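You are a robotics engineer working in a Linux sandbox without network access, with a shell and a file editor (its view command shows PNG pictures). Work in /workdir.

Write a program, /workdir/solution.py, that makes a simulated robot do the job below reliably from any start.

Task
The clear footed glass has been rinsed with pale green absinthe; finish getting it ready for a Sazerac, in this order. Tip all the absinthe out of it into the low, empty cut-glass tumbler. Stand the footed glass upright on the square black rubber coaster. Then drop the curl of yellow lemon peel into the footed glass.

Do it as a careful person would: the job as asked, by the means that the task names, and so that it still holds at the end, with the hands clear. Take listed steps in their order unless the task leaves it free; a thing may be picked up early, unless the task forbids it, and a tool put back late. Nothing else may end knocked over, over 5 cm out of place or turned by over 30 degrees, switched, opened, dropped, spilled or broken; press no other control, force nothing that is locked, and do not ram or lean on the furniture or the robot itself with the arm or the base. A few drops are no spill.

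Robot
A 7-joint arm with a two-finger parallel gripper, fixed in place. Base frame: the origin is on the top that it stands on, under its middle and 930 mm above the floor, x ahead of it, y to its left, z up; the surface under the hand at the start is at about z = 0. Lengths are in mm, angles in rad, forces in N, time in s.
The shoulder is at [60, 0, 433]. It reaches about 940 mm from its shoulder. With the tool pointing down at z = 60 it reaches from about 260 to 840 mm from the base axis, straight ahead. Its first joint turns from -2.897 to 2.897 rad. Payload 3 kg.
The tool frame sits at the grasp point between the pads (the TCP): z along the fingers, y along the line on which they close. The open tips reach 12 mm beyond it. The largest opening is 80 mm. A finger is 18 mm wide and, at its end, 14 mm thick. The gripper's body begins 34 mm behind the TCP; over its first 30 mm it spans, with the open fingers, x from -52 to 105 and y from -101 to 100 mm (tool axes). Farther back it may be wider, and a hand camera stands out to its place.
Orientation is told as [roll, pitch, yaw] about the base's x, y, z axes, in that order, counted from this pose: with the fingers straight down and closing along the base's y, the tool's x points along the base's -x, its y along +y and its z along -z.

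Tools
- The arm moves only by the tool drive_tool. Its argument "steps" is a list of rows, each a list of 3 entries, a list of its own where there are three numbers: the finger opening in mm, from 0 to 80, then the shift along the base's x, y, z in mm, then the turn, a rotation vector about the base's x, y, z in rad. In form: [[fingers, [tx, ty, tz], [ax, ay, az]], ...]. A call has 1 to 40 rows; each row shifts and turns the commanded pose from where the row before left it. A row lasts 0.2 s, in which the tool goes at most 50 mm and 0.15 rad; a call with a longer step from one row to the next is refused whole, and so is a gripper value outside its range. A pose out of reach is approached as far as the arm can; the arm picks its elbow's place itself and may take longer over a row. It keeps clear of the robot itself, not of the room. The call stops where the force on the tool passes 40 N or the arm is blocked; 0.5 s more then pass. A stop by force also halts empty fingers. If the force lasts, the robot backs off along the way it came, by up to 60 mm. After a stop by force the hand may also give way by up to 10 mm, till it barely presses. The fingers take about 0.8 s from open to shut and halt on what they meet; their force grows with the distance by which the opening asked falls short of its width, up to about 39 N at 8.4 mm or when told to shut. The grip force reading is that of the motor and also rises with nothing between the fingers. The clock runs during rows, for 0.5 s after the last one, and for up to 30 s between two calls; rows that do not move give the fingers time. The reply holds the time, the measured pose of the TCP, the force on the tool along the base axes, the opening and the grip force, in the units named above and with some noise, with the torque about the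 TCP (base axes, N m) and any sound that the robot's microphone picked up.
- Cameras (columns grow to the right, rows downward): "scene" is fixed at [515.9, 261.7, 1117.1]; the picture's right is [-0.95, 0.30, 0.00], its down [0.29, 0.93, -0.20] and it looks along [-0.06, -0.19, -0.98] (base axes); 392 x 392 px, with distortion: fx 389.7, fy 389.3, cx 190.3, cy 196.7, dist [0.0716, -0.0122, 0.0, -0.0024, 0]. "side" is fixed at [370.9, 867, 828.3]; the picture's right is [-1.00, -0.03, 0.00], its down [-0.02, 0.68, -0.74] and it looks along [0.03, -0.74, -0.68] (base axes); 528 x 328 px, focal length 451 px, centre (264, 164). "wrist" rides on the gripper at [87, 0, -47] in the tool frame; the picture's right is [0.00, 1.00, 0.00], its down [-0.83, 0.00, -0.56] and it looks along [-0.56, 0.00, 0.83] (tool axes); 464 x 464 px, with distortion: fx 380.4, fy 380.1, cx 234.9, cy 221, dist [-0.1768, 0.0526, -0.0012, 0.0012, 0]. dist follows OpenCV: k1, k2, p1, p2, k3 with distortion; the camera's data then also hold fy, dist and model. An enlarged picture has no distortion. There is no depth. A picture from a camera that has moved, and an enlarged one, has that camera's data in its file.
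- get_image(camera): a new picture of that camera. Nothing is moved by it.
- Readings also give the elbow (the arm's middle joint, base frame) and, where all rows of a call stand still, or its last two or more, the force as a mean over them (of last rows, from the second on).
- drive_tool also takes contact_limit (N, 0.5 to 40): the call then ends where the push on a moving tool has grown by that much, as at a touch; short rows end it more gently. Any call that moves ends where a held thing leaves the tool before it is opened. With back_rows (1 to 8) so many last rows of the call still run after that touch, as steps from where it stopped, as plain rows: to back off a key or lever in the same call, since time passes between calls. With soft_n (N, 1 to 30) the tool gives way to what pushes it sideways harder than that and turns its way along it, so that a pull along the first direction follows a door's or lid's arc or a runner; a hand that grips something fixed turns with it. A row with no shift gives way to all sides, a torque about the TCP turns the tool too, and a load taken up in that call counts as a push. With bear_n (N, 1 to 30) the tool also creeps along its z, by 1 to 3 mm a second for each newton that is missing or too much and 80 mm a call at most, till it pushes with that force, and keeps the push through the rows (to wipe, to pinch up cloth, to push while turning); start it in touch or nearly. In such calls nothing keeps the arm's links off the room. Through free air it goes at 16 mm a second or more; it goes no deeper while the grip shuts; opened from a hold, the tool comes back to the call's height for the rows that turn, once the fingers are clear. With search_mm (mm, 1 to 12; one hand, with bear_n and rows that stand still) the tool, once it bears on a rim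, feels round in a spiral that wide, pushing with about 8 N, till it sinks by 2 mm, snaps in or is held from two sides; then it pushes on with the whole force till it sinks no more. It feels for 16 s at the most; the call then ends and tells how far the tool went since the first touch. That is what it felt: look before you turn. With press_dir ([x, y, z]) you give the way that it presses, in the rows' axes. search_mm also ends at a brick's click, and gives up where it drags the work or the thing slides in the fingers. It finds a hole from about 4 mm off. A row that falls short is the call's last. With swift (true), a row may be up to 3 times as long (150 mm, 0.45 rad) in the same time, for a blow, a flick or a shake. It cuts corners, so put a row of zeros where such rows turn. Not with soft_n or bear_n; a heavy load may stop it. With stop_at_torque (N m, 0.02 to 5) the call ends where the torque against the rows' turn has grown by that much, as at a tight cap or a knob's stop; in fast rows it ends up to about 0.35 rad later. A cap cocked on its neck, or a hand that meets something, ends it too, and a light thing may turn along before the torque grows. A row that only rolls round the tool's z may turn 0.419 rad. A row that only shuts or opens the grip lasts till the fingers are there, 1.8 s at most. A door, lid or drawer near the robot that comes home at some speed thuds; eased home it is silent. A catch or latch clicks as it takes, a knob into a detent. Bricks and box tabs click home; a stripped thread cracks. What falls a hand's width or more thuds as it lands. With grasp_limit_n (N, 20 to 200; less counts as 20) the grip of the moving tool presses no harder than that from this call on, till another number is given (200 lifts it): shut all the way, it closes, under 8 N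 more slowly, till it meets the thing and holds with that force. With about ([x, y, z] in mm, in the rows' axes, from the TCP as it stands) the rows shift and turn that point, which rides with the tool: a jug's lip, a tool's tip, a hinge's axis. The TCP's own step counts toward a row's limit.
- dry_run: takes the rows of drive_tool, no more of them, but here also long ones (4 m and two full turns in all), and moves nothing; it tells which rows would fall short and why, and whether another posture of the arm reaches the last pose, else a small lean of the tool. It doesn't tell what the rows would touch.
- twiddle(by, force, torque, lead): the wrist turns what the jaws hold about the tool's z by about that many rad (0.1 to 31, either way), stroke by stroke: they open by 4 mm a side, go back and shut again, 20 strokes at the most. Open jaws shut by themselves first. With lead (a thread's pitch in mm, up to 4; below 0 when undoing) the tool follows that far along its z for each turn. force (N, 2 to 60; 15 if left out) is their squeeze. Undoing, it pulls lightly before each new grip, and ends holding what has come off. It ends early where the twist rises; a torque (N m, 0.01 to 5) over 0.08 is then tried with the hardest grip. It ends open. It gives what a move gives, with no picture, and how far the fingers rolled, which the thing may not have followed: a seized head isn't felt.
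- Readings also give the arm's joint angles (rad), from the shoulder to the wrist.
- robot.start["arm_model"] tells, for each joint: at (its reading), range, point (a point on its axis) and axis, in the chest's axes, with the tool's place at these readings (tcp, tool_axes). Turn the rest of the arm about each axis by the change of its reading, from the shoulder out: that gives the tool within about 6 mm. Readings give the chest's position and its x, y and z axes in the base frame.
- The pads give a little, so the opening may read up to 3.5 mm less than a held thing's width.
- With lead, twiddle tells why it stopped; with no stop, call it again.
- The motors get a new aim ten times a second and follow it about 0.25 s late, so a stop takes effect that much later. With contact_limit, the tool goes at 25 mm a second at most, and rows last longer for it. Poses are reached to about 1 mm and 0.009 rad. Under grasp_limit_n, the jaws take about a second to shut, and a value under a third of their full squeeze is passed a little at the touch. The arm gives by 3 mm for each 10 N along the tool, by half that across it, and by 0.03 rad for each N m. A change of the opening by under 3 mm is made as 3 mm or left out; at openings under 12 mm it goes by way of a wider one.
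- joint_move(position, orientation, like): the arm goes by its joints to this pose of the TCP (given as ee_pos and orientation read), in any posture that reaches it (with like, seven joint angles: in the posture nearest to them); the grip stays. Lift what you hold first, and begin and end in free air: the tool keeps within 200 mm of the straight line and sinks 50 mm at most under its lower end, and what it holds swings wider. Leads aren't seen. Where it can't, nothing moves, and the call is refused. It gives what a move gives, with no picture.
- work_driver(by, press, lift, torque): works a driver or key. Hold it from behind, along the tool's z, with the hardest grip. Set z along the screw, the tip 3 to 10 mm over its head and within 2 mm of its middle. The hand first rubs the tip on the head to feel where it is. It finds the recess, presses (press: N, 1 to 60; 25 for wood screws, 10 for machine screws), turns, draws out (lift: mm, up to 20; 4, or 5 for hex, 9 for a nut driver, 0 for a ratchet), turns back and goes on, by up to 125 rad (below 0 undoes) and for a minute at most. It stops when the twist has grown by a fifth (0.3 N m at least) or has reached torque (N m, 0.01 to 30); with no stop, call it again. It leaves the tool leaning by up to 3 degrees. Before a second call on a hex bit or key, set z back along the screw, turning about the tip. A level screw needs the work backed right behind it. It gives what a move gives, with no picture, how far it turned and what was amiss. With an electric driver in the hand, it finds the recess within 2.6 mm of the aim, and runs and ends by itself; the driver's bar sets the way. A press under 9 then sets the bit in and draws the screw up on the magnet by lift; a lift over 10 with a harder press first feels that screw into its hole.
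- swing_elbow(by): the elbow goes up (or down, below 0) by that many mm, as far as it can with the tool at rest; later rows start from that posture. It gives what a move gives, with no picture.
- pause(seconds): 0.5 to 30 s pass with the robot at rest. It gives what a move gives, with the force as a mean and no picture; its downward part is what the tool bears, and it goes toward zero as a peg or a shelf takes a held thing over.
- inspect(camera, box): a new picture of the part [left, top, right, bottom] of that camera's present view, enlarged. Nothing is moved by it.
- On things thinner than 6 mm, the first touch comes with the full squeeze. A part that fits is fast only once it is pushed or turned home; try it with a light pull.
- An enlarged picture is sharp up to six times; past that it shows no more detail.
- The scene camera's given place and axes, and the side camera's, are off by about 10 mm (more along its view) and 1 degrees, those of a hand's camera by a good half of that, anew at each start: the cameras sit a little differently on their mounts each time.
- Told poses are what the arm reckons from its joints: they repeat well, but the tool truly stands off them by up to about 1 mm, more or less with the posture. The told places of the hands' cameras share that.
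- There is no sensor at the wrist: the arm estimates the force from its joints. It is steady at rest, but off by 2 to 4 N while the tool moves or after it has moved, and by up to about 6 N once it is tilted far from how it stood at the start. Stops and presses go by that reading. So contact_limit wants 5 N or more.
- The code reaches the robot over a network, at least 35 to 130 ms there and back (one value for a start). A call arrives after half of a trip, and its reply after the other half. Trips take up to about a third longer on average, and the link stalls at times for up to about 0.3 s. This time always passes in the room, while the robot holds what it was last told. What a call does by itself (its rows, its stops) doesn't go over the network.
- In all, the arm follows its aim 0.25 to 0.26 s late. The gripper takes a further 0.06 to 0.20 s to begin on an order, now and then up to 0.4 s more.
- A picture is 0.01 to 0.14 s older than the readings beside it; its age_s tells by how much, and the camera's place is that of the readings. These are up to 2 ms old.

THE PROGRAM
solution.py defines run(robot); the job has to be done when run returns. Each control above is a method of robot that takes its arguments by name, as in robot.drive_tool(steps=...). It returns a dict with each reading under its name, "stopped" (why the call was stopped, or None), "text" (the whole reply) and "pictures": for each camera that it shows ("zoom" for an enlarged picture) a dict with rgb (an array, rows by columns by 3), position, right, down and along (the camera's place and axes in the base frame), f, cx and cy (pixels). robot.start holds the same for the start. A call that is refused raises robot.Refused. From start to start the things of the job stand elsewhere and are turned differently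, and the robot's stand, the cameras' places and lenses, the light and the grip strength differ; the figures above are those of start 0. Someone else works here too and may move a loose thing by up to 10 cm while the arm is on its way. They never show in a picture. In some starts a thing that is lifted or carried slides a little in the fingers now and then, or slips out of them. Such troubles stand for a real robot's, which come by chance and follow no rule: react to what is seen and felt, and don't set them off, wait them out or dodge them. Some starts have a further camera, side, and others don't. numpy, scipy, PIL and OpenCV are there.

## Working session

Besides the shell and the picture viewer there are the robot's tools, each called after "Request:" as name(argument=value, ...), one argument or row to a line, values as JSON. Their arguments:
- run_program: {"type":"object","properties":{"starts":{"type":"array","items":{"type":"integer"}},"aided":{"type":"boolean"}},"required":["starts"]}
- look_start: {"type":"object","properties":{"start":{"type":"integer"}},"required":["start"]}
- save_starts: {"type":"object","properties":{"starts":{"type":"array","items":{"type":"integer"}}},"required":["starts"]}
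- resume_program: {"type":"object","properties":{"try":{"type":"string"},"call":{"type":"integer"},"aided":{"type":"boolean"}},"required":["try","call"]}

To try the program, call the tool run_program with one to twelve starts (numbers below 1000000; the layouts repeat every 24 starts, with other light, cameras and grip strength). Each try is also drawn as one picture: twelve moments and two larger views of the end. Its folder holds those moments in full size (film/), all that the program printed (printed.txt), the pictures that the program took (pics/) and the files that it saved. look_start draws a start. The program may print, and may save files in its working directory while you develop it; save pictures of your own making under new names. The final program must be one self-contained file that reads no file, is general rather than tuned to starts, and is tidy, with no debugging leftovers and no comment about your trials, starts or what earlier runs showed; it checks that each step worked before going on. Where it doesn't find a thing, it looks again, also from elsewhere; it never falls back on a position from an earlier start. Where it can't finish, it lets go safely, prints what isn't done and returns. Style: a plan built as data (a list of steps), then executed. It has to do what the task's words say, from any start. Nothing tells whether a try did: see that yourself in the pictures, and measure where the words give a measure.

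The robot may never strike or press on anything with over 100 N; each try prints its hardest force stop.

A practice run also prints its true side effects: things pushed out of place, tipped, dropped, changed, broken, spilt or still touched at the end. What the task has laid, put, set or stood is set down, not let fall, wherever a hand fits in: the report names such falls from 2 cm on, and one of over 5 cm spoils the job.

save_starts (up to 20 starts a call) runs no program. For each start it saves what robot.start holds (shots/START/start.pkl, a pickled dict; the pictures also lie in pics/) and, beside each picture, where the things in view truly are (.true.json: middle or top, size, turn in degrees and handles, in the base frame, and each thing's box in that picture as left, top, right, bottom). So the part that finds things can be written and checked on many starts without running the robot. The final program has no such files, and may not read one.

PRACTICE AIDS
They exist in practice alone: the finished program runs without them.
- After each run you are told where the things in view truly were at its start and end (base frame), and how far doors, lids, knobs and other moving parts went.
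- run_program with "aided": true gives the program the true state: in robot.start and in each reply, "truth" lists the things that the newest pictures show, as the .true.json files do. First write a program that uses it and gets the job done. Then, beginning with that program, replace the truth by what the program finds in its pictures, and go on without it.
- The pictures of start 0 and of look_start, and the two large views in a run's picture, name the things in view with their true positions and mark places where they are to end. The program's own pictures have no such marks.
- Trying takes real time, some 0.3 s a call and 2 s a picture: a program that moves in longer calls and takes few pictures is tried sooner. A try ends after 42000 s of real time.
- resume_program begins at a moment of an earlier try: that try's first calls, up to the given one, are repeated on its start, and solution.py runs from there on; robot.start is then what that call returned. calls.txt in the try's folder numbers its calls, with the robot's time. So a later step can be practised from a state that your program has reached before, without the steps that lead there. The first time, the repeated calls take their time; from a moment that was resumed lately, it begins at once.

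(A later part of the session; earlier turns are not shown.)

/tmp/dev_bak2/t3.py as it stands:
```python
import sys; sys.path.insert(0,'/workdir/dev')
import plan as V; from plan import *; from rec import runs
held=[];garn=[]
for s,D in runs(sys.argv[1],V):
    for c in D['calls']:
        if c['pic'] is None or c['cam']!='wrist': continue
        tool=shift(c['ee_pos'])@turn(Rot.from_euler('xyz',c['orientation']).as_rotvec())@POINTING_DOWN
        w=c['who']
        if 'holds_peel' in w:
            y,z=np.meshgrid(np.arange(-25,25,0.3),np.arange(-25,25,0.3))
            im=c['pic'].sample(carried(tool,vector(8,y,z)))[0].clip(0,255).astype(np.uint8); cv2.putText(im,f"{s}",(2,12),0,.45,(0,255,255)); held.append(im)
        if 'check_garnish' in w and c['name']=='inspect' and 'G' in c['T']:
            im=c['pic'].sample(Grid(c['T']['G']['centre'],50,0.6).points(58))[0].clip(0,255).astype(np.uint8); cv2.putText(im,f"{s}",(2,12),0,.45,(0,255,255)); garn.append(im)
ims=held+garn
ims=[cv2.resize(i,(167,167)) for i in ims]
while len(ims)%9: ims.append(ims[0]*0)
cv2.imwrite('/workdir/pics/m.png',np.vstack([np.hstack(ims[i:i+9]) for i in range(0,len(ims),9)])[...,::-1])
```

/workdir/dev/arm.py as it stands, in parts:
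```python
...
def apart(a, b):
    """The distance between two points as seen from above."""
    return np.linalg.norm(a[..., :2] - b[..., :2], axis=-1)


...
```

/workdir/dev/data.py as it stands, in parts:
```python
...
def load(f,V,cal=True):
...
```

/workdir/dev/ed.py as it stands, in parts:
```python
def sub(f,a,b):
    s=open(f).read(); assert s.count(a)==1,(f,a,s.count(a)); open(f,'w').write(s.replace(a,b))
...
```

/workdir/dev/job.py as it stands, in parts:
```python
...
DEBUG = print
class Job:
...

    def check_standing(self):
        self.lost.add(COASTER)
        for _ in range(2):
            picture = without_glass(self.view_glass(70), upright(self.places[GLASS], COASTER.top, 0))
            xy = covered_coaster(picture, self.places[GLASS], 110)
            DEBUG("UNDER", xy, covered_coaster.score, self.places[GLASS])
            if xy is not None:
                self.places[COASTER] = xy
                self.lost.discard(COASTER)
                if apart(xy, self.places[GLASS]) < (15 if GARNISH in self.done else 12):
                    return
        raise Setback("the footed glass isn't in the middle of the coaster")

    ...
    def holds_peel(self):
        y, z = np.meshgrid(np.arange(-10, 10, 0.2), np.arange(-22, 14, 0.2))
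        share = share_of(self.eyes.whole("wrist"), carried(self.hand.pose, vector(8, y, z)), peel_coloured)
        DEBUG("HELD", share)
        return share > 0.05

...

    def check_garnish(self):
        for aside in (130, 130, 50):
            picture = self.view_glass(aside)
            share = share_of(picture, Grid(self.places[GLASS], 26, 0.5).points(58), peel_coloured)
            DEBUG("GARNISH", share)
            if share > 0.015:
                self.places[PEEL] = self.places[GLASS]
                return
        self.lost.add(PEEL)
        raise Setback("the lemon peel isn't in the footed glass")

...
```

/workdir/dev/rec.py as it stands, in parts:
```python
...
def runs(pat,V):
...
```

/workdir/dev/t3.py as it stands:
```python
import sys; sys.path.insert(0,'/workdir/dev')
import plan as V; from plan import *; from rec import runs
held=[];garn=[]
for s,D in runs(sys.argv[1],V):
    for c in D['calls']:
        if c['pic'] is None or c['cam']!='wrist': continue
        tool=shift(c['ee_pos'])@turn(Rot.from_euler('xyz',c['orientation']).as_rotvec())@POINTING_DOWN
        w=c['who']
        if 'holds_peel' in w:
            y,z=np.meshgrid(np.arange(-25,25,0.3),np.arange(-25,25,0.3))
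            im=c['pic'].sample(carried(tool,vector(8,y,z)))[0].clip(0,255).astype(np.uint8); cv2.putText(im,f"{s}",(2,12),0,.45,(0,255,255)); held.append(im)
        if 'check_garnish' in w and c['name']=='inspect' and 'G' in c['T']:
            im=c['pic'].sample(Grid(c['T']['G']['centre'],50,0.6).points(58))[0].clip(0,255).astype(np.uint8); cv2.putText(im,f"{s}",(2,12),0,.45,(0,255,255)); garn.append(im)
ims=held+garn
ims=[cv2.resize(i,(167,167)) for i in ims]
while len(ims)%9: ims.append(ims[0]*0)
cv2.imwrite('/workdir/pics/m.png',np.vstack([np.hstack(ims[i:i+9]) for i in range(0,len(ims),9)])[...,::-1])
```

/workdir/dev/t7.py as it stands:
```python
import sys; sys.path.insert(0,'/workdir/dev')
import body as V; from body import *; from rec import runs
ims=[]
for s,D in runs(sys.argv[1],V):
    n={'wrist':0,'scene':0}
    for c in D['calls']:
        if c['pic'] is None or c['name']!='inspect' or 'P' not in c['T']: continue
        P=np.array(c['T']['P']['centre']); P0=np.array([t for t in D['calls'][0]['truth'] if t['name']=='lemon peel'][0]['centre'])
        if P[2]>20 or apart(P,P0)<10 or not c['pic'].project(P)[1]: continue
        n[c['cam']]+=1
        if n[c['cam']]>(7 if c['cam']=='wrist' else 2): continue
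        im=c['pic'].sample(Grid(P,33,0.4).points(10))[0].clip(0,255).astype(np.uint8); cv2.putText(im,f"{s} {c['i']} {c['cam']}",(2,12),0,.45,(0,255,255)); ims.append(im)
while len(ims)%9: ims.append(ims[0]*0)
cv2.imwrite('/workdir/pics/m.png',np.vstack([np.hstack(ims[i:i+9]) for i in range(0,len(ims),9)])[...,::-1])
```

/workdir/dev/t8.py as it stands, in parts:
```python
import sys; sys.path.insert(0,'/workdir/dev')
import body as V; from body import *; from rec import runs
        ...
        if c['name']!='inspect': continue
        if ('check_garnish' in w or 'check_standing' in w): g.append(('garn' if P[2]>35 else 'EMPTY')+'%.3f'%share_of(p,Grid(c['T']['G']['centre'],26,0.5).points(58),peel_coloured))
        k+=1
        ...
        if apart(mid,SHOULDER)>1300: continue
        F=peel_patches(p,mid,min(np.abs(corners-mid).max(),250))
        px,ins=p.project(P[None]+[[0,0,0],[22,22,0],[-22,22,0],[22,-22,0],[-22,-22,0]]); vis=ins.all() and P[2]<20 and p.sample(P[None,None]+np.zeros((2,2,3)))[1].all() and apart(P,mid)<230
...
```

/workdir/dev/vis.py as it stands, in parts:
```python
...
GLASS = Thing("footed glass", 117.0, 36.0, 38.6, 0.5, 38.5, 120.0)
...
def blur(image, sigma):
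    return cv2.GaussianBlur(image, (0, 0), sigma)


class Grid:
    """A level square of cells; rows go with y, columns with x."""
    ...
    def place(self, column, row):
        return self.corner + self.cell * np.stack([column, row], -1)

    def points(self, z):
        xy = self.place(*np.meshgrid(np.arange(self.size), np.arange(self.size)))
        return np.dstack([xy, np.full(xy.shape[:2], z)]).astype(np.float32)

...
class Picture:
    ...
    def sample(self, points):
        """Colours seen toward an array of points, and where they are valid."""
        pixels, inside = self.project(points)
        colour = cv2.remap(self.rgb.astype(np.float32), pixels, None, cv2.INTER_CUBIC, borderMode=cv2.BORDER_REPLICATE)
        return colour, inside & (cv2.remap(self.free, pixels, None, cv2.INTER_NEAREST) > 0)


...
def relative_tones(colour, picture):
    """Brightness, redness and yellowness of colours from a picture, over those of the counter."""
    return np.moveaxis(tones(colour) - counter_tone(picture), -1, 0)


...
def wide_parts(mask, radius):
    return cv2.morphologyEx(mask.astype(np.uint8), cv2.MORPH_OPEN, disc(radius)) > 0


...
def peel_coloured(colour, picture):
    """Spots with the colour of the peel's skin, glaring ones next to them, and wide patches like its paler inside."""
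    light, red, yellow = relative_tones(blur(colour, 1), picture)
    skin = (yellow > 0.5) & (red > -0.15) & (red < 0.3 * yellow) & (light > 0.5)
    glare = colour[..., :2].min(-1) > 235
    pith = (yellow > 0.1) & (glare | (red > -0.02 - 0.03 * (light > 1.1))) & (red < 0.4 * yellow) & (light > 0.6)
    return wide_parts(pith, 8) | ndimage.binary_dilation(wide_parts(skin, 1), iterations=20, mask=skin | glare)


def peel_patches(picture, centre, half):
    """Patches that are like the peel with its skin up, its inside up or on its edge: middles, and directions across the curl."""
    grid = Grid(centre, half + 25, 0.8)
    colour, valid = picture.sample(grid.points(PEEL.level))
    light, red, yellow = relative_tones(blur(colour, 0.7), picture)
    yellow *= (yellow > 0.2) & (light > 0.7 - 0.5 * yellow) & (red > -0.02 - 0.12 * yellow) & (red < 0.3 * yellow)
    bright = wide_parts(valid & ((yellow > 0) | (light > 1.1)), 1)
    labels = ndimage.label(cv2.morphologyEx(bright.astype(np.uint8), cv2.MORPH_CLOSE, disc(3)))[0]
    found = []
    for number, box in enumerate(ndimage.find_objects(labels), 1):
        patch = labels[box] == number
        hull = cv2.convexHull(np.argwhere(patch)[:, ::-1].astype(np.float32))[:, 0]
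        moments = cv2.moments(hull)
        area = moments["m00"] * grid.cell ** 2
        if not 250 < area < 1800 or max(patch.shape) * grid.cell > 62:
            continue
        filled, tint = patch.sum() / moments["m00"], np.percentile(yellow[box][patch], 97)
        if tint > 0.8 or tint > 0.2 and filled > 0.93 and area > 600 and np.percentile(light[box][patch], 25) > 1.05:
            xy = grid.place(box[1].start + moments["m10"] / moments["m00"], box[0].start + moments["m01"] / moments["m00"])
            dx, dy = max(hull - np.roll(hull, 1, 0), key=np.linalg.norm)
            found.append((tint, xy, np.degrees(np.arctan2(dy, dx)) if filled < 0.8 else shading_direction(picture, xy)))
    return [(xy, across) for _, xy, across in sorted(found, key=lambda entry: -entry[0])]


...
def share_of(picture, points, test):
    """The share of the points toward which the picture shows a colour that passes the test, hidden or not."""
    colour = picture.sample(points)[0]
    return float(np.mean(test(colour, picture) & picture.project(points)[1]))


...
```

```bash
cd /workdir; cat runs/017_start46/log.txt | cut -c1-200 | head -100; ls runs/017_start46; ls runs/017_start46/pics | head -100
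```

```text
0 start  0.0 [439.0, -121.0, 392.0] 80.1 0.1 [0.0, 0.0, 0.0]   G=[398, -46, 58, 0] T=[593, 224, 42, 0] C=[325, 107, 2, 0] P=[219, 200, 13, 0]
SEEN footed glass [390.8  -62.01] 0.0
SEEN mixing glass [435.15 284.51] 0.0
SEEN tumbler [592.64 207.58] 0.0
SEEN coaster [318.98  92.27] 0.0
SEEN lemon peel [214.53 188.81] -41.87635
18 joint_move survey/look_at 8.9 [436.0, -198.0, 426.0] 80.1 0.0 [0.0, 0.2, -2.3]  
19 joint_move survey/look_at 10.1 [462.0, -133.0, 469.0] 80.1 0.0 [-0.6, -0.4, -0.5]  
20 joint_move survey/look_at 11.4 [398.0, -40.0, 362.0] 80.1 0.0 [-1.2, 0.0, 0.3]  
23 joint_move survey/look_at 13.0 [428.0, -88.0, 391.0] 80.1 0.1 [-1.4, -0.1, -0.9]  
24 joint_move survey/look_at 14.3 [448.0, -32.0, 416.0] 80.1 0.0 [0.4, -1.2, -0.6]  
25 joint_move survey/look_at 15.6 [461.0, 28.0, 443.0] 80.1 0.1 [-0.1, -1.5, 0.0]  
26 joint_move survey/look_at 17.4 [376.0, 88.0, 357.0] 80.1 0.0 [1.4, -0.2, -1.8]   M=[437, 298, 75, 0]
29 joint_move survey/look_at 19.8 [409.0, 194.0, 510.0] 80.1 0.1 [-0.5, -0.6, -0.3]  
30 joint_move survey/look_at 21.2 [500.0, 185.0, 525.0] 80.1 0.1 [-0.8, -0.4, -1.6]  
31 joint_move survey/look_at 22.7 [594.0, 146.0, 536.0] 80.1 0.0 [-1.7, -0.9, -0.7]  
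32 joint_move survey/look_at 24.7 [546.0, 215.0, 368.0] 80.1 0.1 [-0.2, -1.0, -1.0]  
35 joint_move survey/look_at 26.5 [472.0, 308.0, 559.0] 80.1 0.0 [-0.1, -0.4, 0.3]  
36 joint_move survey/look_at 27.7 [537.0, 229.0, 541.0] 80.1 0.0 [-1.7, 0.0, -1.3]  
37 joint_move survey/look_at 29.2 [418.0, 241.0, 368.0] 80.1 0.1 [0.4, -0.1, -0.9]  
40 joint_move survey/look_at 30.9 [460.0, 196.0, 399.0] 80.1 0.1 [-0.6, 0.4, -0.8]  
41 joint_move survey/look_at 32.3 [382.0, 272.0, 446.0] 80.1 0.0 [-0.2, -1.0, -0.2]  
42 joint_move survey/look_at 33.7 [247.0, 265.0, 357.0] 80.1 0.0 [0.0, -1.8, -0.6]  
SEEN footed glass [397.38 -46.21] 0.0
SEEN coaster [324.75 106.15] 0.0
SEEN tumbler [593.68 222.2 ] 0.0
SEEN mixing glass [436.75 295.88] 0.0
SEEN lemon peel [218.91 199.62] -36.435932
ROUTE 0 (array([-0.66,  0.69, -0.22,  2.23,  0.95,  1.82,  0.11]), array([80.]), np.float64(5.910398876460756))
46 drive_tool take_glass 43.0 [247.0, 265.0, 357.0] 80.1 0.1 [-0.1, -2.0, -0.7]  
47 joint_move take_glass 45.4 [300.0, 208.0, 331.0] 80.1 0.1 [0.2, -1.3, 0.0]  
48 joint_move take_glass 47.3 [434.0, 7.0, 280.0] 80.1 0.1 [-1.7, -0.5, -0.8]  
49 joint_move take_glass 49.5 [383.0, -130.0, 186.0] 80.1 0.0 [-2.3, 0.0, -0.7]  
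SEEN footed glass [397.69 -48.22] 0.0
51 drive_tool take_glass 55.7 [387.0, -109.0, 75.0] 80.1 0.0 [-1.5, 0.6, 0.3]  
READY [398.34 -44.53  -1.6 ] 0.8174846774929172
53 drive_tool take_glass 59.0 [397.0, -50.0, 76.0] 80.1 0.2 [-2.8, 0.8, -0.8]  
54 drive_tool take_glass 60.4 [397.0, -50.0, 76.0] 67.8 29.6 [-2.5, 1.3, 0.0]  
55 drive_tool take_glass 64.1 [397.0, -50.0, 251.0] 67.8 30.1 [-2.7, 1.6, -3.0]   G=[398, -45, 233, 0]
HEIGHT 76.0
SEEN mixing glass [435.51 296.8 ] 0.0
SEEN tumbler [593.25 223.5 ] 0.0
ROUTE 0 (array([-0.6 ,  0.42, -0.12,  2.47,  1.06,  1.74,  0.19]), array([0., 1.]), np.float64(4.732185371789153))
58 drive_tool carry_to_tumbler 70.1 [647.0, 126.0, 250.0] 67.8 29.9 [-2.4, 0.0, -3.1]   G=[646, 130, 233, 0]
HEIGHT 76.0
59 drive_tool tip_glass 74.3 [653.0, 116.0, 144.0] 67.8 29.9 [-1.5, -0.3, -2.3]   G=[657, 110, 128, 40]
HEIGHT 76.0
SEEN tumbler [591.98 222.99] 0.0
61 drive_tool tip_glass 83.0 [616.0, 216.0, 157.0] 67.8 29.1 [-1.8, 0.6, -2.5]   G=[633, 219, 162, 110]
62 drive_tool tip_glass 83.9 [610.0, 217.0, 160.0] 67.8 29.7 [-1.8, 0.3, -2.7]   G=[627, 220, 166, 115]
63 pause tip_glass 87.5 [610.0, 217.0, 160.0] 67.8 29.7 [-1.9, 0.5, -2.5]  
64 drive_tool tip_glass 93.6 [652.0, 116.0, 143.0] 67.8 29.9 [-0.9, -0.3, -2.1]   G=[657, 110, 128, 40]
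POOL 0.0
66 drive_tool check_empty 96.6 [648.0, 125.0, 251.0] 67.8 29.9 [-1.0, -0.9, -2.0]   G=[647, 130, 233, 0]
SEEN mixing glass [435.75 297.03] 0.0
SEEN coaster [324.64 106.08] 0.0
ROUTE 0 (array([-0.26,  0.93,  0.16,  1.52,  1.1 ,  1.81,  0.67]), array([0.]), np.float64(1.0919706430363258))
69 drive_tool stand_glass/carry_glass 102.7 [327.0, 102.0, 251.0] 67.8 29.8 [-1.0, -0.2, -2.0]   G=[325, 106, 234, 0]
SEEN coaster [323.81 106.75] 0.0
71 drive_tool stand_glass/set_glass_down 109.3 [328.0, 102.0, 104.0] 67.8 29.1 [-0.8, -0.1, -1.8]   G=[326, 106, 87, 0]
72 drive_tool stand_glass/set_glass_down 112.8 [328.0, 102.0, 79.0] 67.8 29.5 [-0.7, -0.7, 1.2] stopped in row 15: the force on the tool changed by as much as was ask  G=[326, 106, 62, 0]
TOUCH [325.05 106.41   3.2 ]
73 drive_tool set_glass_down/release_glass 113.8 [328.0, 102.0, 79.0] 79.7 0.0 [-1.0, -0.2, 0.5]  
74 drive_tool set_glass_down/release_glass 116.5 [353.0, 53.0, 80.0] 79.7 0.0 [-1.8, -0.1, 0.1]  
75 drive_tool set_glass_down/release_glass 118.7 [354.0, 54.0, 189.0] 79.7 0.1 [-1.5, -0.2, -1.1]  
76 joint_move view_glass/look_at 120.3 [344.0, 58.0, 229.0] 79.7 0.0 [0.2, -1.3, 0.1]  
77 joint_move view_glass/look_at 121.8 [375.0, 78.0, 320.0] 79.7 0.1 [0.9, 0.1, -0.7]  
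78 joint_move view_glass/look_at 122.9 [374.0, 101.0, 358.0] 79.7 0.0 [1.3, -0.3, -0.9]  
SEEN footed glass [326.32 105.53] 0.0
UNDER [324.32 106.53] 0.430428 [326.32 105.53]
SEEN lemon peel [219.74 199.66] -41.106922
ROUTE 0 (array([-0.28,  0.69,  1.09,  2.51, -0.79,  1.07,  0.51]), array([58.89, 30.  ]), np.float64(2.640763078316352))
83 drive_tool take_peel 126.2 [374.0, 101.0, 358.0] 51.9 0.1 [1.2, -0.3, -1.3]  
84 joint_move take_peel 127.8 [389.0, 95.0, 284.0] 51.9 0.0 [1.5, -0.1, -0.1]  
85 joint_move take_peel 129.6 [296.0, 224.0, 169.0] 51.9 0.0 [1.3, -1.3, -1.6]  
86 joint_move take_peel 130.7 [258.0, 264.0, 148.0] 51.9 0.0 [0.4, -1.6, -2.4]  
SEEN lemon peel [219.14 198.97] -37.902313
88 drive_tool take_peel 135.5 [233.0, 221.0, 60.0] 51.9 0.0 [0.9, -1.2, -0.7]  
SEEN lemon peel [220.16 199.8 ] -33.49373
90 drive_tool take_peel 138.4 [220.0, 199.0, 17.0] 51.9 0.1 [1.4, -1.1, -0.9]  
91 drive_tool take_peel 140.1 [220.0, 200.0, 17.0] 11.9 0.1 [1.4, -1.1, -1.2]   P=[220, 200, 15, 0]
92 drive_tool take_peel 144.5 [257.0, 264.0, 148.0] 11.9 0.1 [0.9, -1.3, -1.7]   P=[257, 264, 146, 0]
HELD 0.3411666666666667
ROUTE 0 (array([ 2.14,  0.49, -1.71,  2.69,  0.54,  1.18, -0.36]), array([15., 30.]), np.float64(5.513922376338218))
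FAULT slip
94 drive_tool drop_peel 145.9 [257.0, 264.0, 148.0] 50.0 0.1 [0.8, -1.1, -1.8]   P=[264, 262, 8, 0]
95 drive_tool drop_peel 147.6 [257.0, 264.0, 148.0] 11.9 0.0 [0.8, -1.2, -2.0]  
96 joint_move drop_peel 149.6 [352.0, 280.0, 242.0] 11.9 0.0 [0.8, -0.8, -0.9]  
97 joint_move drop_peel 151.3 [349.0, 364.0, 470.0] 11.9 0.0 [1.1, -0.7, -0.8]  
98 joint_move drop_peel 153.0 [347.0, 276.0, 306.0] 11.9 0.0 [-0.4, -0.6, -2.0]  
99 joint_move drop_peel 154.7 [338.0, 167.0, 233.0] 11.9 0.1 [0.8, -0.9, -1.7]  
100 joint_move drop_peel 156.5 [326.0, 105.0, 239.0] 11.9 0.1 [1.4, -0.4, -1.7]  
SEEN footed glass [327.23 105.36] 0.0
102 drive_tool drop_peel 161.4 [327.0, 106.0, 138.0] 11.9 0.0 [0.1, -2.0, -0.8]  
HELD 0.0
Setback in the step 'drop the lemon peel into the footed glass': the lemon peel has slipped out of the fingers.
HELD 0.0
105 drive_tool recover 164.9 [327.0, 106.0, 239.0] 11.9 0.0 [1.1, -1.0, -1.7]  
106 joint_move search/look_at 166.7 [326.0, 141.0, 226.0] 11.9 0.1 [0.5, -1.1, -2.0]  
107 joint_move search/look_at 168.3 [285.0, 205.0, 250.0] 11.9 0.0 [1.6, -2.4, -1.7]  
calls.txt
d.pkl
film
film.png
log.txt
pics
printed.txt
solution.py
000_scene.json
000_scene.png
000_side.json
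000_side.png
000_wrist.json
000_wrist.png
001_scene.json
001_scene.png
002_zoom.json
002_zoom.png
003_zoom.json
003_zoom.png
004_zoom.json
004_zoom.png
005_zoom.json
005_zoom.png
006_zoom.json
006_zoom.png
007_zoom.json
007_zoom.png
008_zoom.json
008_zoom.png
009_zoom.json
009_zoom.png
010_zoom.json
010_zoom.png
011_zoom.json
011_zoom.png
012_zoom.json
012_zoom.png
013_zoom.json
013_zoom.png
014_zoom.json
014_zoom.png
015_zoom.json
015_zoom.png
016_zoom.json
016_zoom.png
017_zoom.json
017_zoom.png
022_wrist.json
022_wrist.png
023_zoom.json
023_zoom.png
029_wrist.json
029_wrist.png
030_zoom.json
030_zoom.png
036_wrist.json
036_wrist.png
037_zoom.json
037_zoom.png
042_wrist.json
042_wrist.png
043_zoom.json
043_zoom.png
048_wrist.json
048_wrist.png
049_zoom.json
049_zoom.png
050_scene.json
050_scene.png
057_zoom.json
057_zoom.png
060_wrist.json
060_wrist.png
065_zoom.json
065_zoom.png
066_zoom.json
066_zoom.png
070_zoom.json
070_zoom.png
077_wrist.json
077_wrist.png
079_zoom.json
079_zoom.png
080_zoom.json
080_zoom.png
083_zoom.json
083_zoom.png
095_wrist.json
095_wrist.png
096_zoom.json
096_zoom.png
097_zoom.json
097_zoom.png
098_zoom.json
098_zoom.png
104_zoom.json
104_zoom.png
106_zoom.json
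106_zoom.png
111_wrist.json
111_wrist.png
121_zoom.json
121_zoom.png
123_wrist.json
123_wrist.png
124_wrist.json
124_wrist.png
```

```bash
cd /workdir; grep -n -E "HELD|GARNISH|Setback|SEEN lemon|P=" runs/017_start43/log.txt | cut -c1-170 | sed -n 20,70p; python3 dev/t3.py '017*'; cp pics/m.png pics/m1.png; python3 dev/t7.py '017*'; cp pics/m.png pics/m2.png
```

```text
120:163 joint_move drop_peel 202.6 [383.0, 184.0, 167.0] 6.6 1.1 [2.6, 0.3, 0.9]   P=[382, 186, 157, 0]
121:164 joint_move drop_peel 204.0 [437.0, 225.0, 253.0] 6.6 1.9 [0.1, 1.0, -1.1]   P=[438, 228, 242, 0]
122:165 joint_move drop_peel 205.7 [401.0, 265.0, 222.0] 6.6 1.6 [1.6, 1.9, -0.7]   P=[401, 267, 211, 0]
123:166 joint_move drop_peel 207.3 [370.0, 321.0, 238.0] 6.6 1.4 [-0.3, 2.0, 1.0]   P=[371, 323, 227, 0]
124:167 joint_move drop_peel 208.7 [273.0, 348.0, 239.0] 6.6 1.0 [0.9, 0.6, -1.2]   P=[275, 350, 229, 0]
126:169 drive_tool drop_peel 213.7 [272.0, 349.0, 138.0] 6.6 1.6 [-1.3, 1.6, -1.5]   P=[273, 351, 128, 0]
127:HELD 0.139
128:171 drive_tool drop_peel 214.9 [272.0, 349.0, 139.0] 43.6 0.1 [-1.7, 1.7, -1.2]   P=[271, 340, 54, 0]
134:GARNISH 0.0
140:GARNISH 0.009795918367346938
145:GARNISH 0.0
146:Setback in the step 'drop the lemon peel into the footed glass': the lemon peel isn't in the footed glass.
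187:Setback in the step 'drop the lemon peel into the footed glass': the lemon peel can't be found.
204:SEEN lemon peel [261.96 359.32] -85.249146
209:GARNISH 0.0
215:GARNISH 0.010340136054421769
220:GARNISH 0.0
221:Setback in the step 'drop the lemon peel into the footed glass': the lemon peel isn't in the footed glass.
261:Setback in the step 'drop the lemon peel into the footed glass': the lemon peel can't be found.
278:SEEN lemon peel [261.66 359.07] -85.90936
283:GARNISH 0.0
289:GARNISH 0.010430839002267574
294:GARNISH 0.0
295:Setback in the step 'drop the lemon peel into the footed glass': the lemon peel isn't in the footed glass.
335:Setback in the step 'drop the lemon peel into the footed glass': the lemon peel can't be found.
```

View /workdir/pics/m1.png

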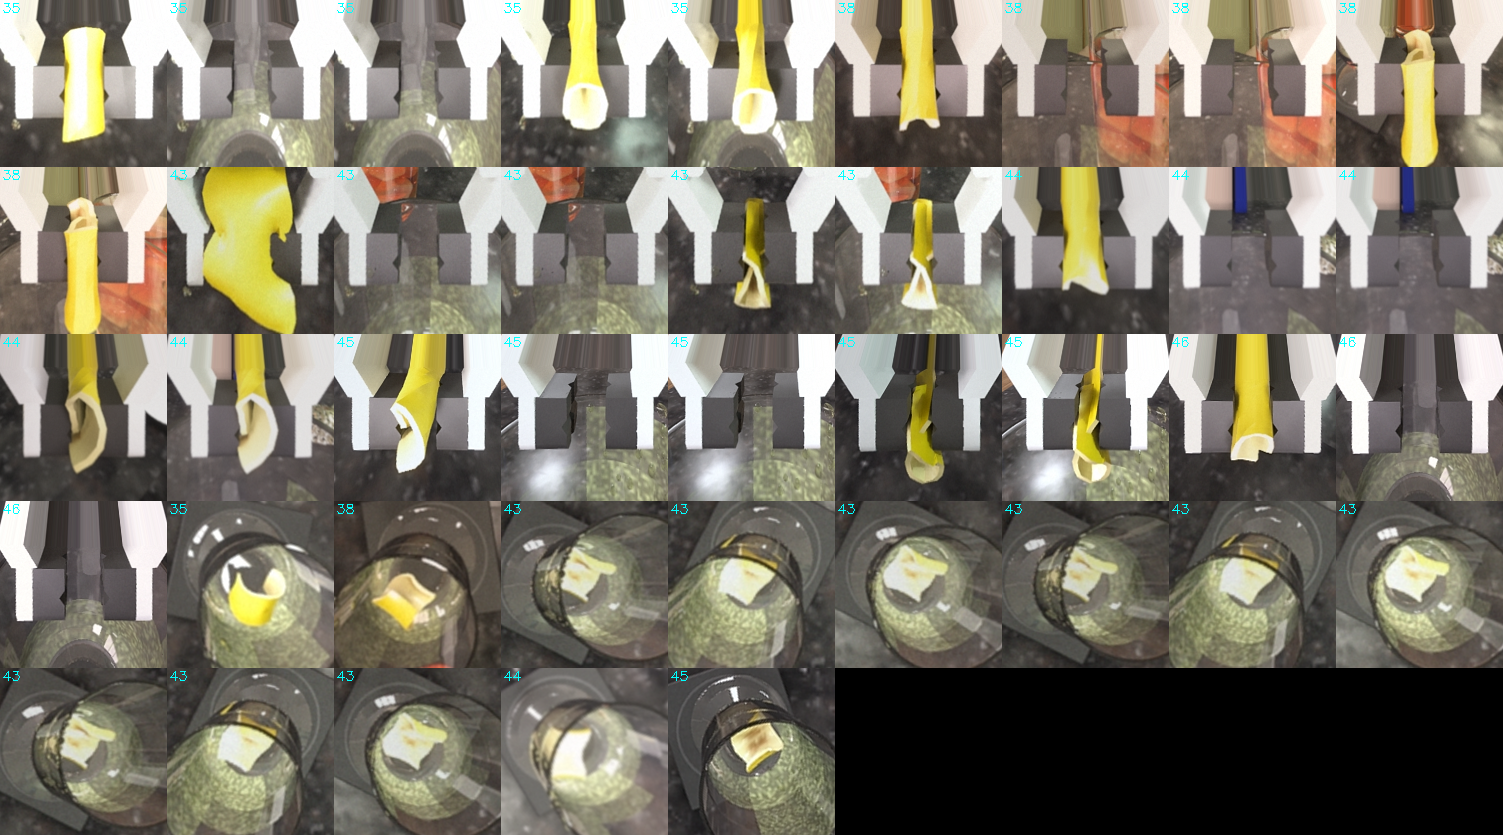

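View /workdir/pics/m2.png

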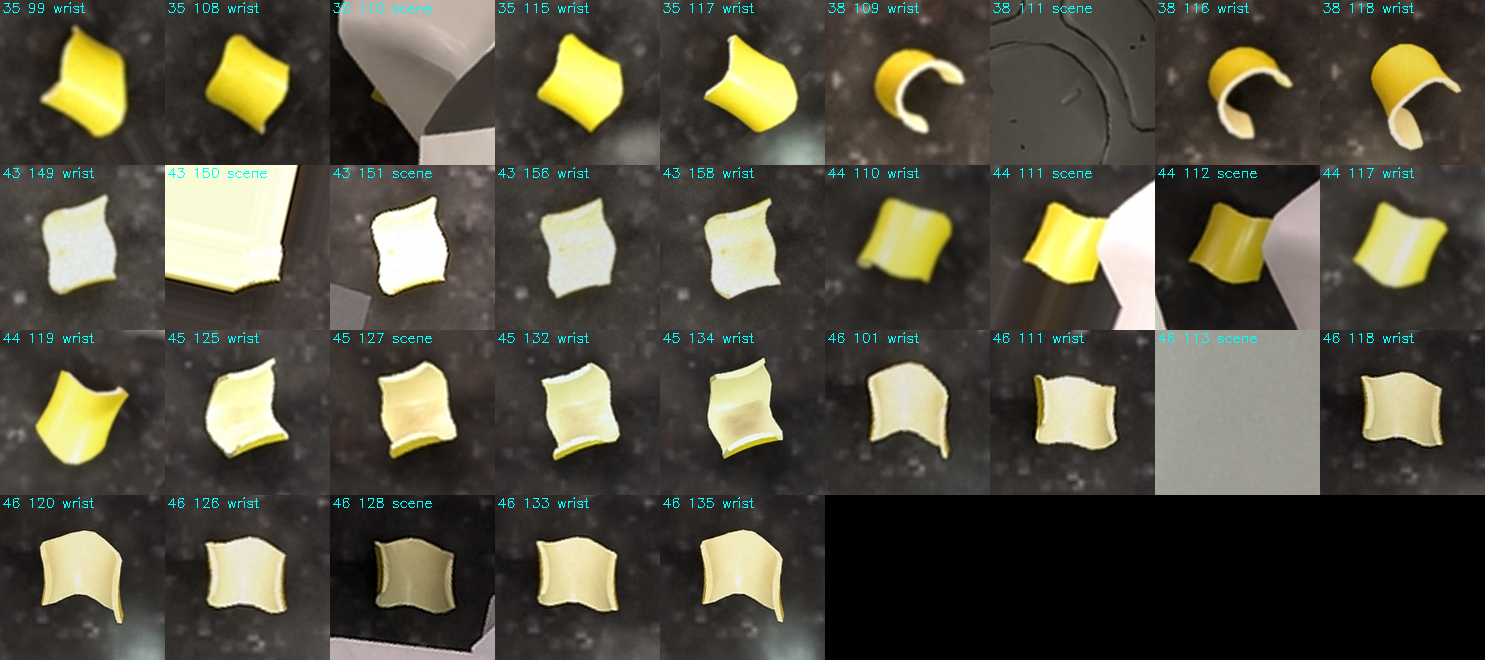

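```bash
cd /workdir; cat > dev/t9.py <<'E'
import sys,pickle; sys.path.insert(0,'/workdir/dev')
import body as V; from body import *; from rec import runs
out=[]
for s,D in runs(sys.argv[1],V):
    for c in D['calls']:
        if c['pic'] is None or c['name']!='inspect' or c['cam']!='wrist' or 'P' not in c['T']: continue
        w=c['who']; P=np.array(c['T']['P']['centre']); G=np.array(c['T']['G']['centre'])
        if any(k in w for k in('check_garnish','check_standing','drop_peel')):
            inside=apart(P,G)<38 and 35<P[2]<100
            out.append((s,c['i'],w[0],bool(inside),G,c['pic']))
pickle.dump(out,open('/workdir/pics/garn.pkl','wb')); print(len(out),sum(o[3] for o in out))
for flag in (0,1):
    ims=[]
    for s,i,w,inside,G,p in out:
        if inside==flag:
            im=p.sample(Grid(G,36,0.8).points(56))[0].clip(0,255).astype(np.uint8); cv2.putText(im,f"{s} {w[:7]}",(2,10),0,.35,(0,255,255)); ims.append(im)
    while len(ims)%16: ims.append(ims[0]*0)
    cv2.imwrite(f'/workdir/pics/m{flag}.png',np.vstack([np.hstack(ims[i:i+16]) for i in range(0,len(ims),16)])[...,::-1])
E
python3 dev/t9.py '01[3-7]*'
```

```text
135 63
```

View /workdir/pics/m0.png

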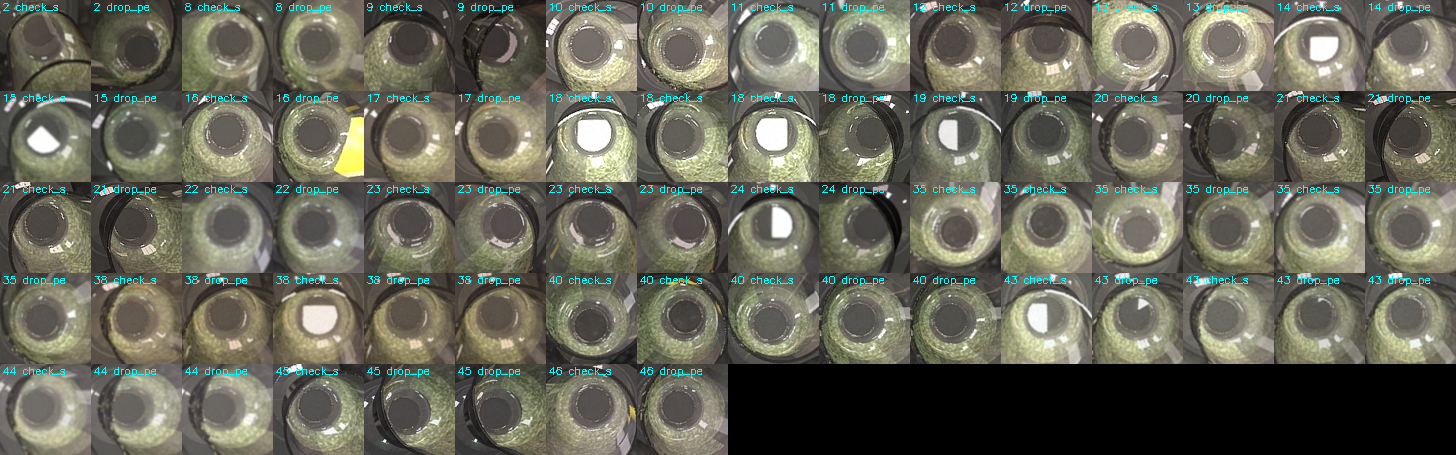

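View /workdir/pics/m1.png

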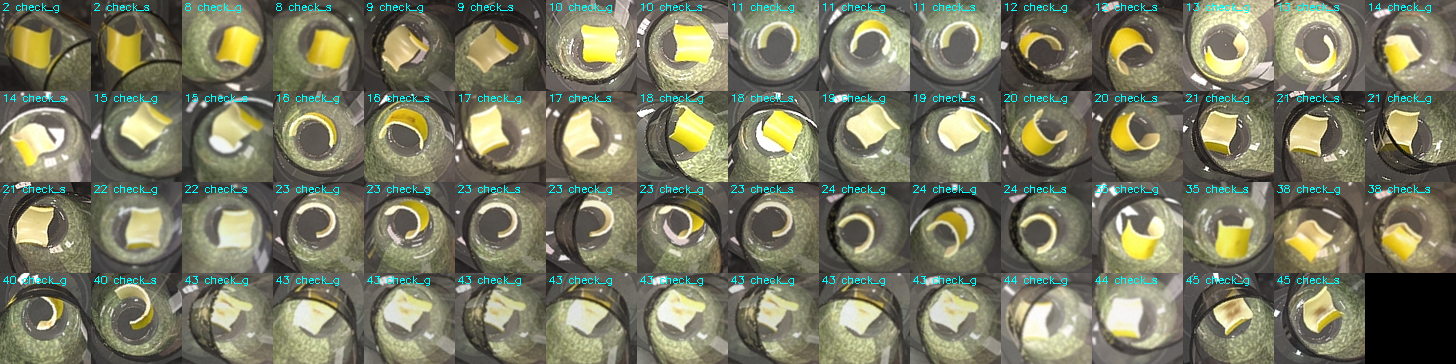

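```bash
cd /workdir; cat > dev/t10.py <<'E'
import sys,pickle; sys.path.insert(0,'/workdir/dev')
from body import *
np.set_printoptions(precision=2,suppress=True,linewidth=200)
out=pickle.load(open('/workdir/pics/garn.pkl','rb'))
def skin(colour,picture):
    light, red, yellow = relative_tones(blur(colour, 1), picture)
    return wide_parts((yellow > 0.5) & (red > -0.15) & (red < 0.3 * yellow) & (light > 0.5),1)
def pale(colour,picture):
    light, red, yellow = relative_tones(blur(colour, 1), picture)
    return (yellow>0.08)&(light>0.7)
for flag in (0,1):
    print('flag',flag)
    for s,i,w,inside,G,p in out:
        if inside!=flag: continue
        a=share_of(p,Grid(G,26,0.5).points(58),skin)
        b=[share_of(p,Grid(G,7,0.5).points(z),pale) for z in (42,46,50,54)]
        t=np.median(relative_tones(p.sample(Grid(G,5,.5).points(48))[0],p).reshape(3,-1),1)
        if flag==0 and (a>0.003 or max(b)>0.05 or t[0]>0.6) or flag==1 and a<0.03: print(s,i,w[:8],'%.3f'%a,np.array(b),t)
E
python3 dev/t10.py
```

```text
flag 0
14 85 check_st 0.000 [0. 0. 0. 0.] [ 1.37 -0.07 -0.01]
15 82 check_st 0.000 [0. 0. 0. 0.] [ 1.61 -0.02 -0.04]
16 84 check_st 0.000 [0. 0. 0. 0.] [ 0.6  -0.03  0.02]
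16 101 drop_pee 0.062 [0. 0. 0. 0.] [ 0.59 -0.02  0.02]
18 97 check_st 0.000 [0. 0. 0. 0.] [ 1.29 -0.03 -0.06]
18 127 check_st 0.000 [0. 0. 0. 0.] [ 1.36 -0.03 -0.06]
19 83 check_st 0.000 [0. 0. 0. 0.] [ 1.58 -0.02 -0.01]
24 86 check_st 0.000 [0. 0. 0. 0.] [ 1.45 -0.05 -0.01]
38 80 check_st 0.000 [0. 0. 0. 0.] [ 1.42 -0.09 -0.06]
43 95 check_st 0.000 [0. 0. 0. 0.] [ 1.16 -0.04 -0.02]
flag 1
9 112 check_ga 0.019 [1.   1.   1.   0.98] [1.43 0.02 0.27]
11 110 check_ga 0.013 [0.05 0.06 0.07 0.09] [ 0.51 -0.    0.02]
11 118 check_st 0.013 [0.05 0.06 0.07 0.1 ] [ 0.52 -0.    0.02]
13 111 check_ga 0.024 [0.01 0.03 0.06 0.1 ] [ 0.4  -0.01  0.04]
13 115 check_st 0.018 [0.16 0.14 0.12 0.1 ] [ 0.45 -0.    0.04]
15 107 check_ga 0.027 [0.71 0.78 0.83 0.88] [ 1.42 -0.    0.26]
17 110 check_ga 0.020 [0.84 0.85 0.85 0.82] [ 1.32 -0.09  0.16]
17 115 check_st 0.000 [0.95 0.93 0.91 0.87] [ 1.34 -0.08  0.17]
19 111 check_ga 0.000 [0.81 0.83 0.86 0.88] [1.43 0.01 0.24]
19 116 check_st 0.017 [0.99 0.99 0.98 0.96] [1.44 0.01 0.26]
21 111 check_ga 0.015 [0.82 0.83 0.81 0.79] [1.31 0.01 0.31]
21 115 check_st 0.019 [0.93 0.89 0.83 0.75] [1.33 0.01 0.31]
21 105 check_ga 0.018 [0.71 0.73 0.74 0.72] [1.3  0.02 0.28]
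21 109 check_st 0.000 [0.91 0.86 0.79 0.73] [1.34 0.01 0.3 ]
22 112 check_ga 0.022 [1.   1.   1.   0.99] [ 1.37 -0.01  0.27]
22 117 check_st 0.000 [1. 1. 1. 1.] [ 1.41 -0.04  0.26]
23 111 check_ga 0.000 [0.07 0.1  0.14 0.16] [ 0.43 -0.01  0.03]
23 119 check_st 0.000 [0.07 0.1  0.14 0.17] [ 0.42 -0.01  0.03]
23 106 check_ga 0.000 [0.05 0.09 0.12 0.16] [ 0.41 -0.01  0.04]
23 115 check_st 0.000 [0.07 0.1  0.13 0.17] [ 0.43 -0.01  0.03]
24 114 check_ga 0.000 [0.18 0.25 0.32 0.38] [ 0.41 -0.02  0.04]
24 122 check_st 0.000 [0.18 0.25 0.32 0.38] [ 0.41 -0.02  0.04]
43 177 check_ga 0.000 [0.53 0.56 0.57 0.58] [ 1.2  -0.05  0.1 ]
43 183 check_ga 0.009 [0.95 0.94 0.92 0.86] [ 1.2  -0.04  0.15]
43 188 check_ga 0.000 [0.6  0.61 0.6  0.59] [ 1.22 -0.05  0.1 ]
43 355 check_ga 0.000 [0.5  0.52 0.55 0.56] [ 1.2  -0.05  0.09]
43 361 check_ga 0.010 [0.96 0.94 0.89 0.83] [ 1.21 -0.04  0.14]
43 366 check_ga 0.000 [0.62 0.63 0.62 0.6 ] [ 1.22 -0.05  0.11]
43 532 check_ga 0.000 [0.52 0.54 0.56 0.57] [ 1.2  -0.05  0.09]
43 538 check_ga 0.009 [0.95 0.94 0.91 0.85] [ 1.21 -0.05  0.14]
43 543 check_ga 0.000 [0.61 0.63 0.63 0.61] [ 1.22 -0.05  0.1 ]
44 136 check_ga 0.000 [0. 0. 0. 0.] [ 1.11 -0.04 -0.  ]
44 141 check_st 0.028 [0.16 0.11 0.07 0.04] [ 1.13 -0.04  0.  ]
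45 153 check_ga 0.020 [0.99 1.   0.99 0.98] [1.17 0.06 0.32]
```

```bash
cd /workdir; cat dev/ed.py; python3 - <<'E'
import sys; sys.path.insert(0,'dev')
from ed import *
sub('dev/vis.py','''    pith = (yellow > 0.1) & (glare | (red > -0.02 - 0.03 * (light > 1.1))) & (red < 0.4 * yellow) & (light > 0.6)
    return wide_parts(pith, 8) | ndimage.binary_dilation(wide_parts(skin, 1), iterations=20, mask=skin | glare)
''','''    pith = (yellow > 0.15) & (red > 0) & (red < 0.4 * yellow) & (light > 0.6)
    return wide_parts(pith, 8) | ndimage.binary_dilation(wide_parts(skin, 1), iterations=20, mask=skin | glare)


def bright_and_tinted(colour, picture):
    """Spots unlike the bare bottom of the footed glass, which is dark or mirrors a white lamp."""
    light, _, yellow = relative_tones(blur(colour, 1), picture)
    return (light > 0.7) & (yellow > 0.08)
''')
sub('dev/vis.py','''        if tint > 0.8 or tint > 0.2 and filled > 0.93 and area > 600 and np.percentile(light[box][patch], 25) > 1.05:
            xy = grid.place(box[1].start + moments["m10"] / moments["m00"], box[0].start + moments["m01"] / moments["m00"])
''','''        xy = grid.place(box[1].start + moments["m10"] / moments["m00"], box[0].start + moments["m01"] / moments["m00"])
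        pale = filled > 0.93 and area > 600 and np.percentile(light[box][patch], 25) > 1.05
        if tint > 0.8 or tint > 0.2 and (pale or np.linalg.norm(xy - grid.centre) < 8):
''')
sub('dev/job.py','''            share = share_of(picture, Grid(self.places[GLASS], 26, 0.5).points(58), peel_coloured)
            DEBUG("GARNISH", share)
            if share > 0.015:
''','''            bowl, bottom = (Grid(self.places[GLASS], half, 0.5).points(54) for half in (26, 7))
            DEBUG("GARNISH", share_of(picture, bowl, peel_coloured), share_of(picture, bottom, bright_and_tinted))
            if share_of(picture, bowl, peel_coloured) > 0.015 or share_of(picture, bottom, bright_and_tinted) > 0.1:
''')
sub('dev/t8.py',"'%.3f'%share_of(p,Grid(c['T']['G']['centre'],26,0.5).points(58),peel_coloured))","'%.3f/%.2f'%(share_of(p,Grid(c['T']['G']['centre'],26,0.5).points(54),peel_coloured),share_of(p,Grid(c['T']['G']['centre'],7,0.5).points(54),bright_and_tinted)))")
sub('dev/t8.py',"        F=peel_patches(p,mid,min(np.abs(corners-mid).max(),250))","        F=peel_patches(p,P[:2]+[2,-3],115) if 'expect' in w and 'take_peel' in w else peel_patches(p,mid,min(np.abs(corners-mid).max(),250))")
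E
time python3 dev/t8.py '01[3-7]*' | cut -c1-420
```

```text
def sub(f,a,b):
    s=open(f).read(); assert s.count(a)==1,(f,a,s.count(a)); open(f,'w').write(s.replace(a,b))
def between(f,a,b,new):
    s=open(f).read(); assert s.count(a)==1,(f,a,s.count(a)); i=s.index(a); j=s.index(b,i); open(f,'w').write(s[:i]+new+s[j:])
2 s2@46 w3@49 w4@44 s1@46 w2@52 w2@55 EMPTY0.000/0.00 held0.26 held0.30 garn0.344/0.88 garn0.307/0.78
8 s0@2 w1@176 w1@178 s0@3 w2@5 w3@9 EMPTY0.000/0.00 held0.24 held0.38 garn0.299/0.90 garn0.308/0.86
9 s1@98 w2@96 w3@94 s1@95 w1@94 w2@94 EMPTY0.000/0.00 held0.30 held0.34 garn0.267/0.98 garn0.296/0.96
10 s1@96 w2@95 s1@95 w1@96 w0@88 EMPTY0.000/0.00 held0.38 held0.38 garn0.285/0.98 garn0.285/0.82
11 w1@96 w1@95 w1@90 EMPTY0.000/0.00 held0.49 held0.50 garn0.014/0.09 garn0.087/0.12 garn0.013/0.10
12 s1@136 w1@140 s1@137 w0@137 w1@145 EMPTY0.000/0.00 held0.33 held0.34 garn0.062/0.30 garn0.149/0.56
13 s4@6 w3@6 s4@7 w1@8 w1@12 EMPTY0.000/0.00 held0.32 held0.43 garn0.074/0.10 garn0.058/0.10
14 s0@140 w1@140 w1@139 w1@145 EMPTY0.000/0.00 held0.47 held0.46 garn0.172/0.80 garn0.092/0.70
15 s3@96 w3@92 w1@96 w3@25 s3@99 w1@93 w1@95 EMPTY0.000/0.00 held0.47 held0.49 garn0.162/0.88 garn0.209/0.83
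16 s2@91 w2@94 w5@90 w2@94 s2@90 w3@94 w1@93 EMPTY0.000/0.00 held0.32 held0.39 garn0.070/0.00 garn0.161/0.12
17 s2@92 w2@95 s2@93 w2@94 w1@97 FP s5:[758. -80.] EMPTY0.000/0.00 held0.34 held0.34 garn0.020/0.82 garn0.000/0.87
18 s1@141 w1@147
18 s2@141 w1@146 w2@137 w2@137 w1@144 w2@148 FP w147:[-16. 519.] EMPTY0.000/0.00 EMPTY0.000/0.00 EMPTY0.000/0.00 held0.26 held0.27 garn0.260/0.38 garn0.317/0.85
19 w1@144 w3@138 s3@141 w3@139 w2@145 EMPTY0.000/0.00 held0.62 held0.56 garn0.019/0.88 garn0.065/0.96
20 w2@93 s1@92 w1@95 w1@93 EMPTY0.000/0.00 held0.38 held0.36 garn0.161/0.51 garn0.207/0.48
21 w0@144 s3@137 w1@140 w1@144 EMPTY0.000/0.00 held0.50 held0.49 garn0.167/0.79 garn0.135/0.75
21 w1@144 s3@137 w1@141 w1@144 EMPTY0.000/0.00 held0.50 held0.48 garn0.148/0.72 garn0.093/0.73
22 s2@135 w1@142 w50MISS w3@127 s2@138 w1@142 w2@139 EMPTY0.000/0.00 held0.20 held0.30 garn0.023/0.99 garn0.000/1.00
23 s2@1 w1@3 w3@180 s2@2 w2@4 w2@7 EMPTY0.000/0.00 held0.14 held0.21 garn0.000/0.16 garn0.071/0.17 garn0.000/0.17
23 s2@1 w2@3 w2@179 s2@2 w2@4 w2@7 FP w106:[372. 503.] EMPTY0.000/0.00 held0.19 held0.29 garn0.000/0.16 garn0.038/0.24 garn0.000/0.17
24 w1@137 w3@133 s3@133 w1@137 w2@145 EMPTY0.000/0.00 held0.49 held0.39 garn0.000/0.38 garn0.105/0.41 garn0.000/0.38
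35 s1@96 w1@97 w1@95 w2@96 w1@94 w1@90 w1@101 w2@96 s1@99 w1@93 w1@101 s1@96 w1@103 w1@97 w1@99 s1@95 w1@102 EMPTY0.000/0.00 EMPTY0.000/0.00 EMPTY0.000/0.00 held0.47 NONE0.00 NONE0.00
35 s1@96 w1@97 w3@97 w1@94 w1@91 w1@120 w2@119 w3@120 FP w125:[ 486. -228.] EMPTY0.000/0.00 held0.46 NONE0.00 NONE0.00 held0.28 held0.30 garn0.207/0.36 garn0.220/0.71
38 s1@139 w1@141 w5@140 w2@135 w1@140 w1@137 w0@57 s2@47 w0@28 w0@51 w1@48 s2@45 w0@43 EMPTY0.000/0.00 held0.42 NONE0.01 NONE0.00
38 s1@139 w1@141 w1@138 w1@145 w3@127 w4@127 w4@124 FP w124:[579. 749.] EMPTY0.000/0.00 held0.29 NONE0.00 NONE0.00 held0.10 held0.26 garn0.145/0.56 garn0.150/0.50
40 s1@97 w1@97 w3@107 w1@96 w4@88 s1@98 w2@100 w2@97 w2@99 s1@98 w1@96 s1@97 w1@97 w1@88 w3@44 w3@46 s1@48 w1@40 w1@34 FP w191:[380. 114.] EMPTY0.000/0.00 EMPTY0.000/0.00 EMPTY0.000/0.00 held0.15 NONE0.00 NONE0.00 held0.15 held0.18 garn0.043/0.39 garn0.035/0.20
43 s0@142 w1@143 w3@139 w1@142 w2@141 w1@136 w1@145 w3@77 s6@41 w2@74 s3@73 w2@74 w2@74 w2@74 w3@52 w1@50 s3@50 w3@50 w3@51 w3@88 w2@90 w3@88 EMPTY0.000/0.00 held0.83 NONE0.00 NONE0.00 NONE0.00 NONE0.00 NONE0.00 NONE0.00
43 s0@142 w1@141 w2@137 w2@138 w1@145 w1@79 s151MISS w1@84 w1@115 FP w168:[402. 564.] FP w168:[350. 473.] EMPTY0.000/0.00 held0.79 NONE0.00 NONE0.00 held0.04 held0.12 garn0.000/0.58 garn0.010/0.86 garn0.000/0.59
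44 w2@95 w1@87 s2@93 w2@93 w2@92 w2@26 w1@24 w1@8 EMPTY0.000/0.00 held0.33 NONE0.00 NONE0.00 held0.31 held0.14 garn0.000/0.00 garn0.107/0.04
45 s2@141 w1@144 s2@140 w1@142 w1@139 w1@179 s2@63 w1@131 w1@52 FP w94:[625. 149.] EMPTY0.000/0.00 held0.31 NONE0.00 NONE0.00 held0.13 held0.12 garn0.119/0.98 garn0.181/0.86
46 s1@139 w0@144 w5@133 w3@139 s1@140 w1@142 w1@147 w101MISS w0@7 w2@4 w2@94 w1@4 s1@4 w1@4 w2@94 w0@10 w2@5 w2@93 w2@3 s1@4 w1@5 w2@94 w1@9 w1@5 EMPTY0.000/0.00 held0.26 NONE0.00 NONE0.00
real	1m8.081s
user	1m1.741s
sys	0m3.519s
```

```bash
cd /workdir; sed -i 's/return share > 0.05/return share > 0.025/' dev/job.py; cat > dev/t11.py <<'E'
import sys; sys.path.insert(0,'/workdir/dev')
import body as V; from body import *; from rec import runs
L=[('014_start17',5,(758,-80)),('015_start18',147,(-16,519)),('015_start23',106,(372,503)),('017_start35',125,(486,-228)),('017_start38',124,(579,749)),('016_start40',191,(380,114)),('017_start43',168,(402,564)),('017_start43',168,(350,473)),('017_start45',94,(625,149))]
ims=[]
for r,i,xy in L:
    for s,D in runs(r,V):
        c=D['calls'][i]; im=c['pic'].sample(Grid(xy,82,0.6).points(13))[0].clip(0,255).astype(np.uint8); cv2.putText(im,f"{s} {c['who'][0]}",(2,12),0,.45,(0,255,255)); ims.append(im)
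while len(ims)%5: ims.append(ims[0]*0)
cv2.imwrite('/workdir/pics/m.png',np.vstack([np.hstack(ims[i:i+5]) for i in range(0,len(ims),5)])[...,::-1])
E
python3 dev/t11.py
```

```text
(no output)
```

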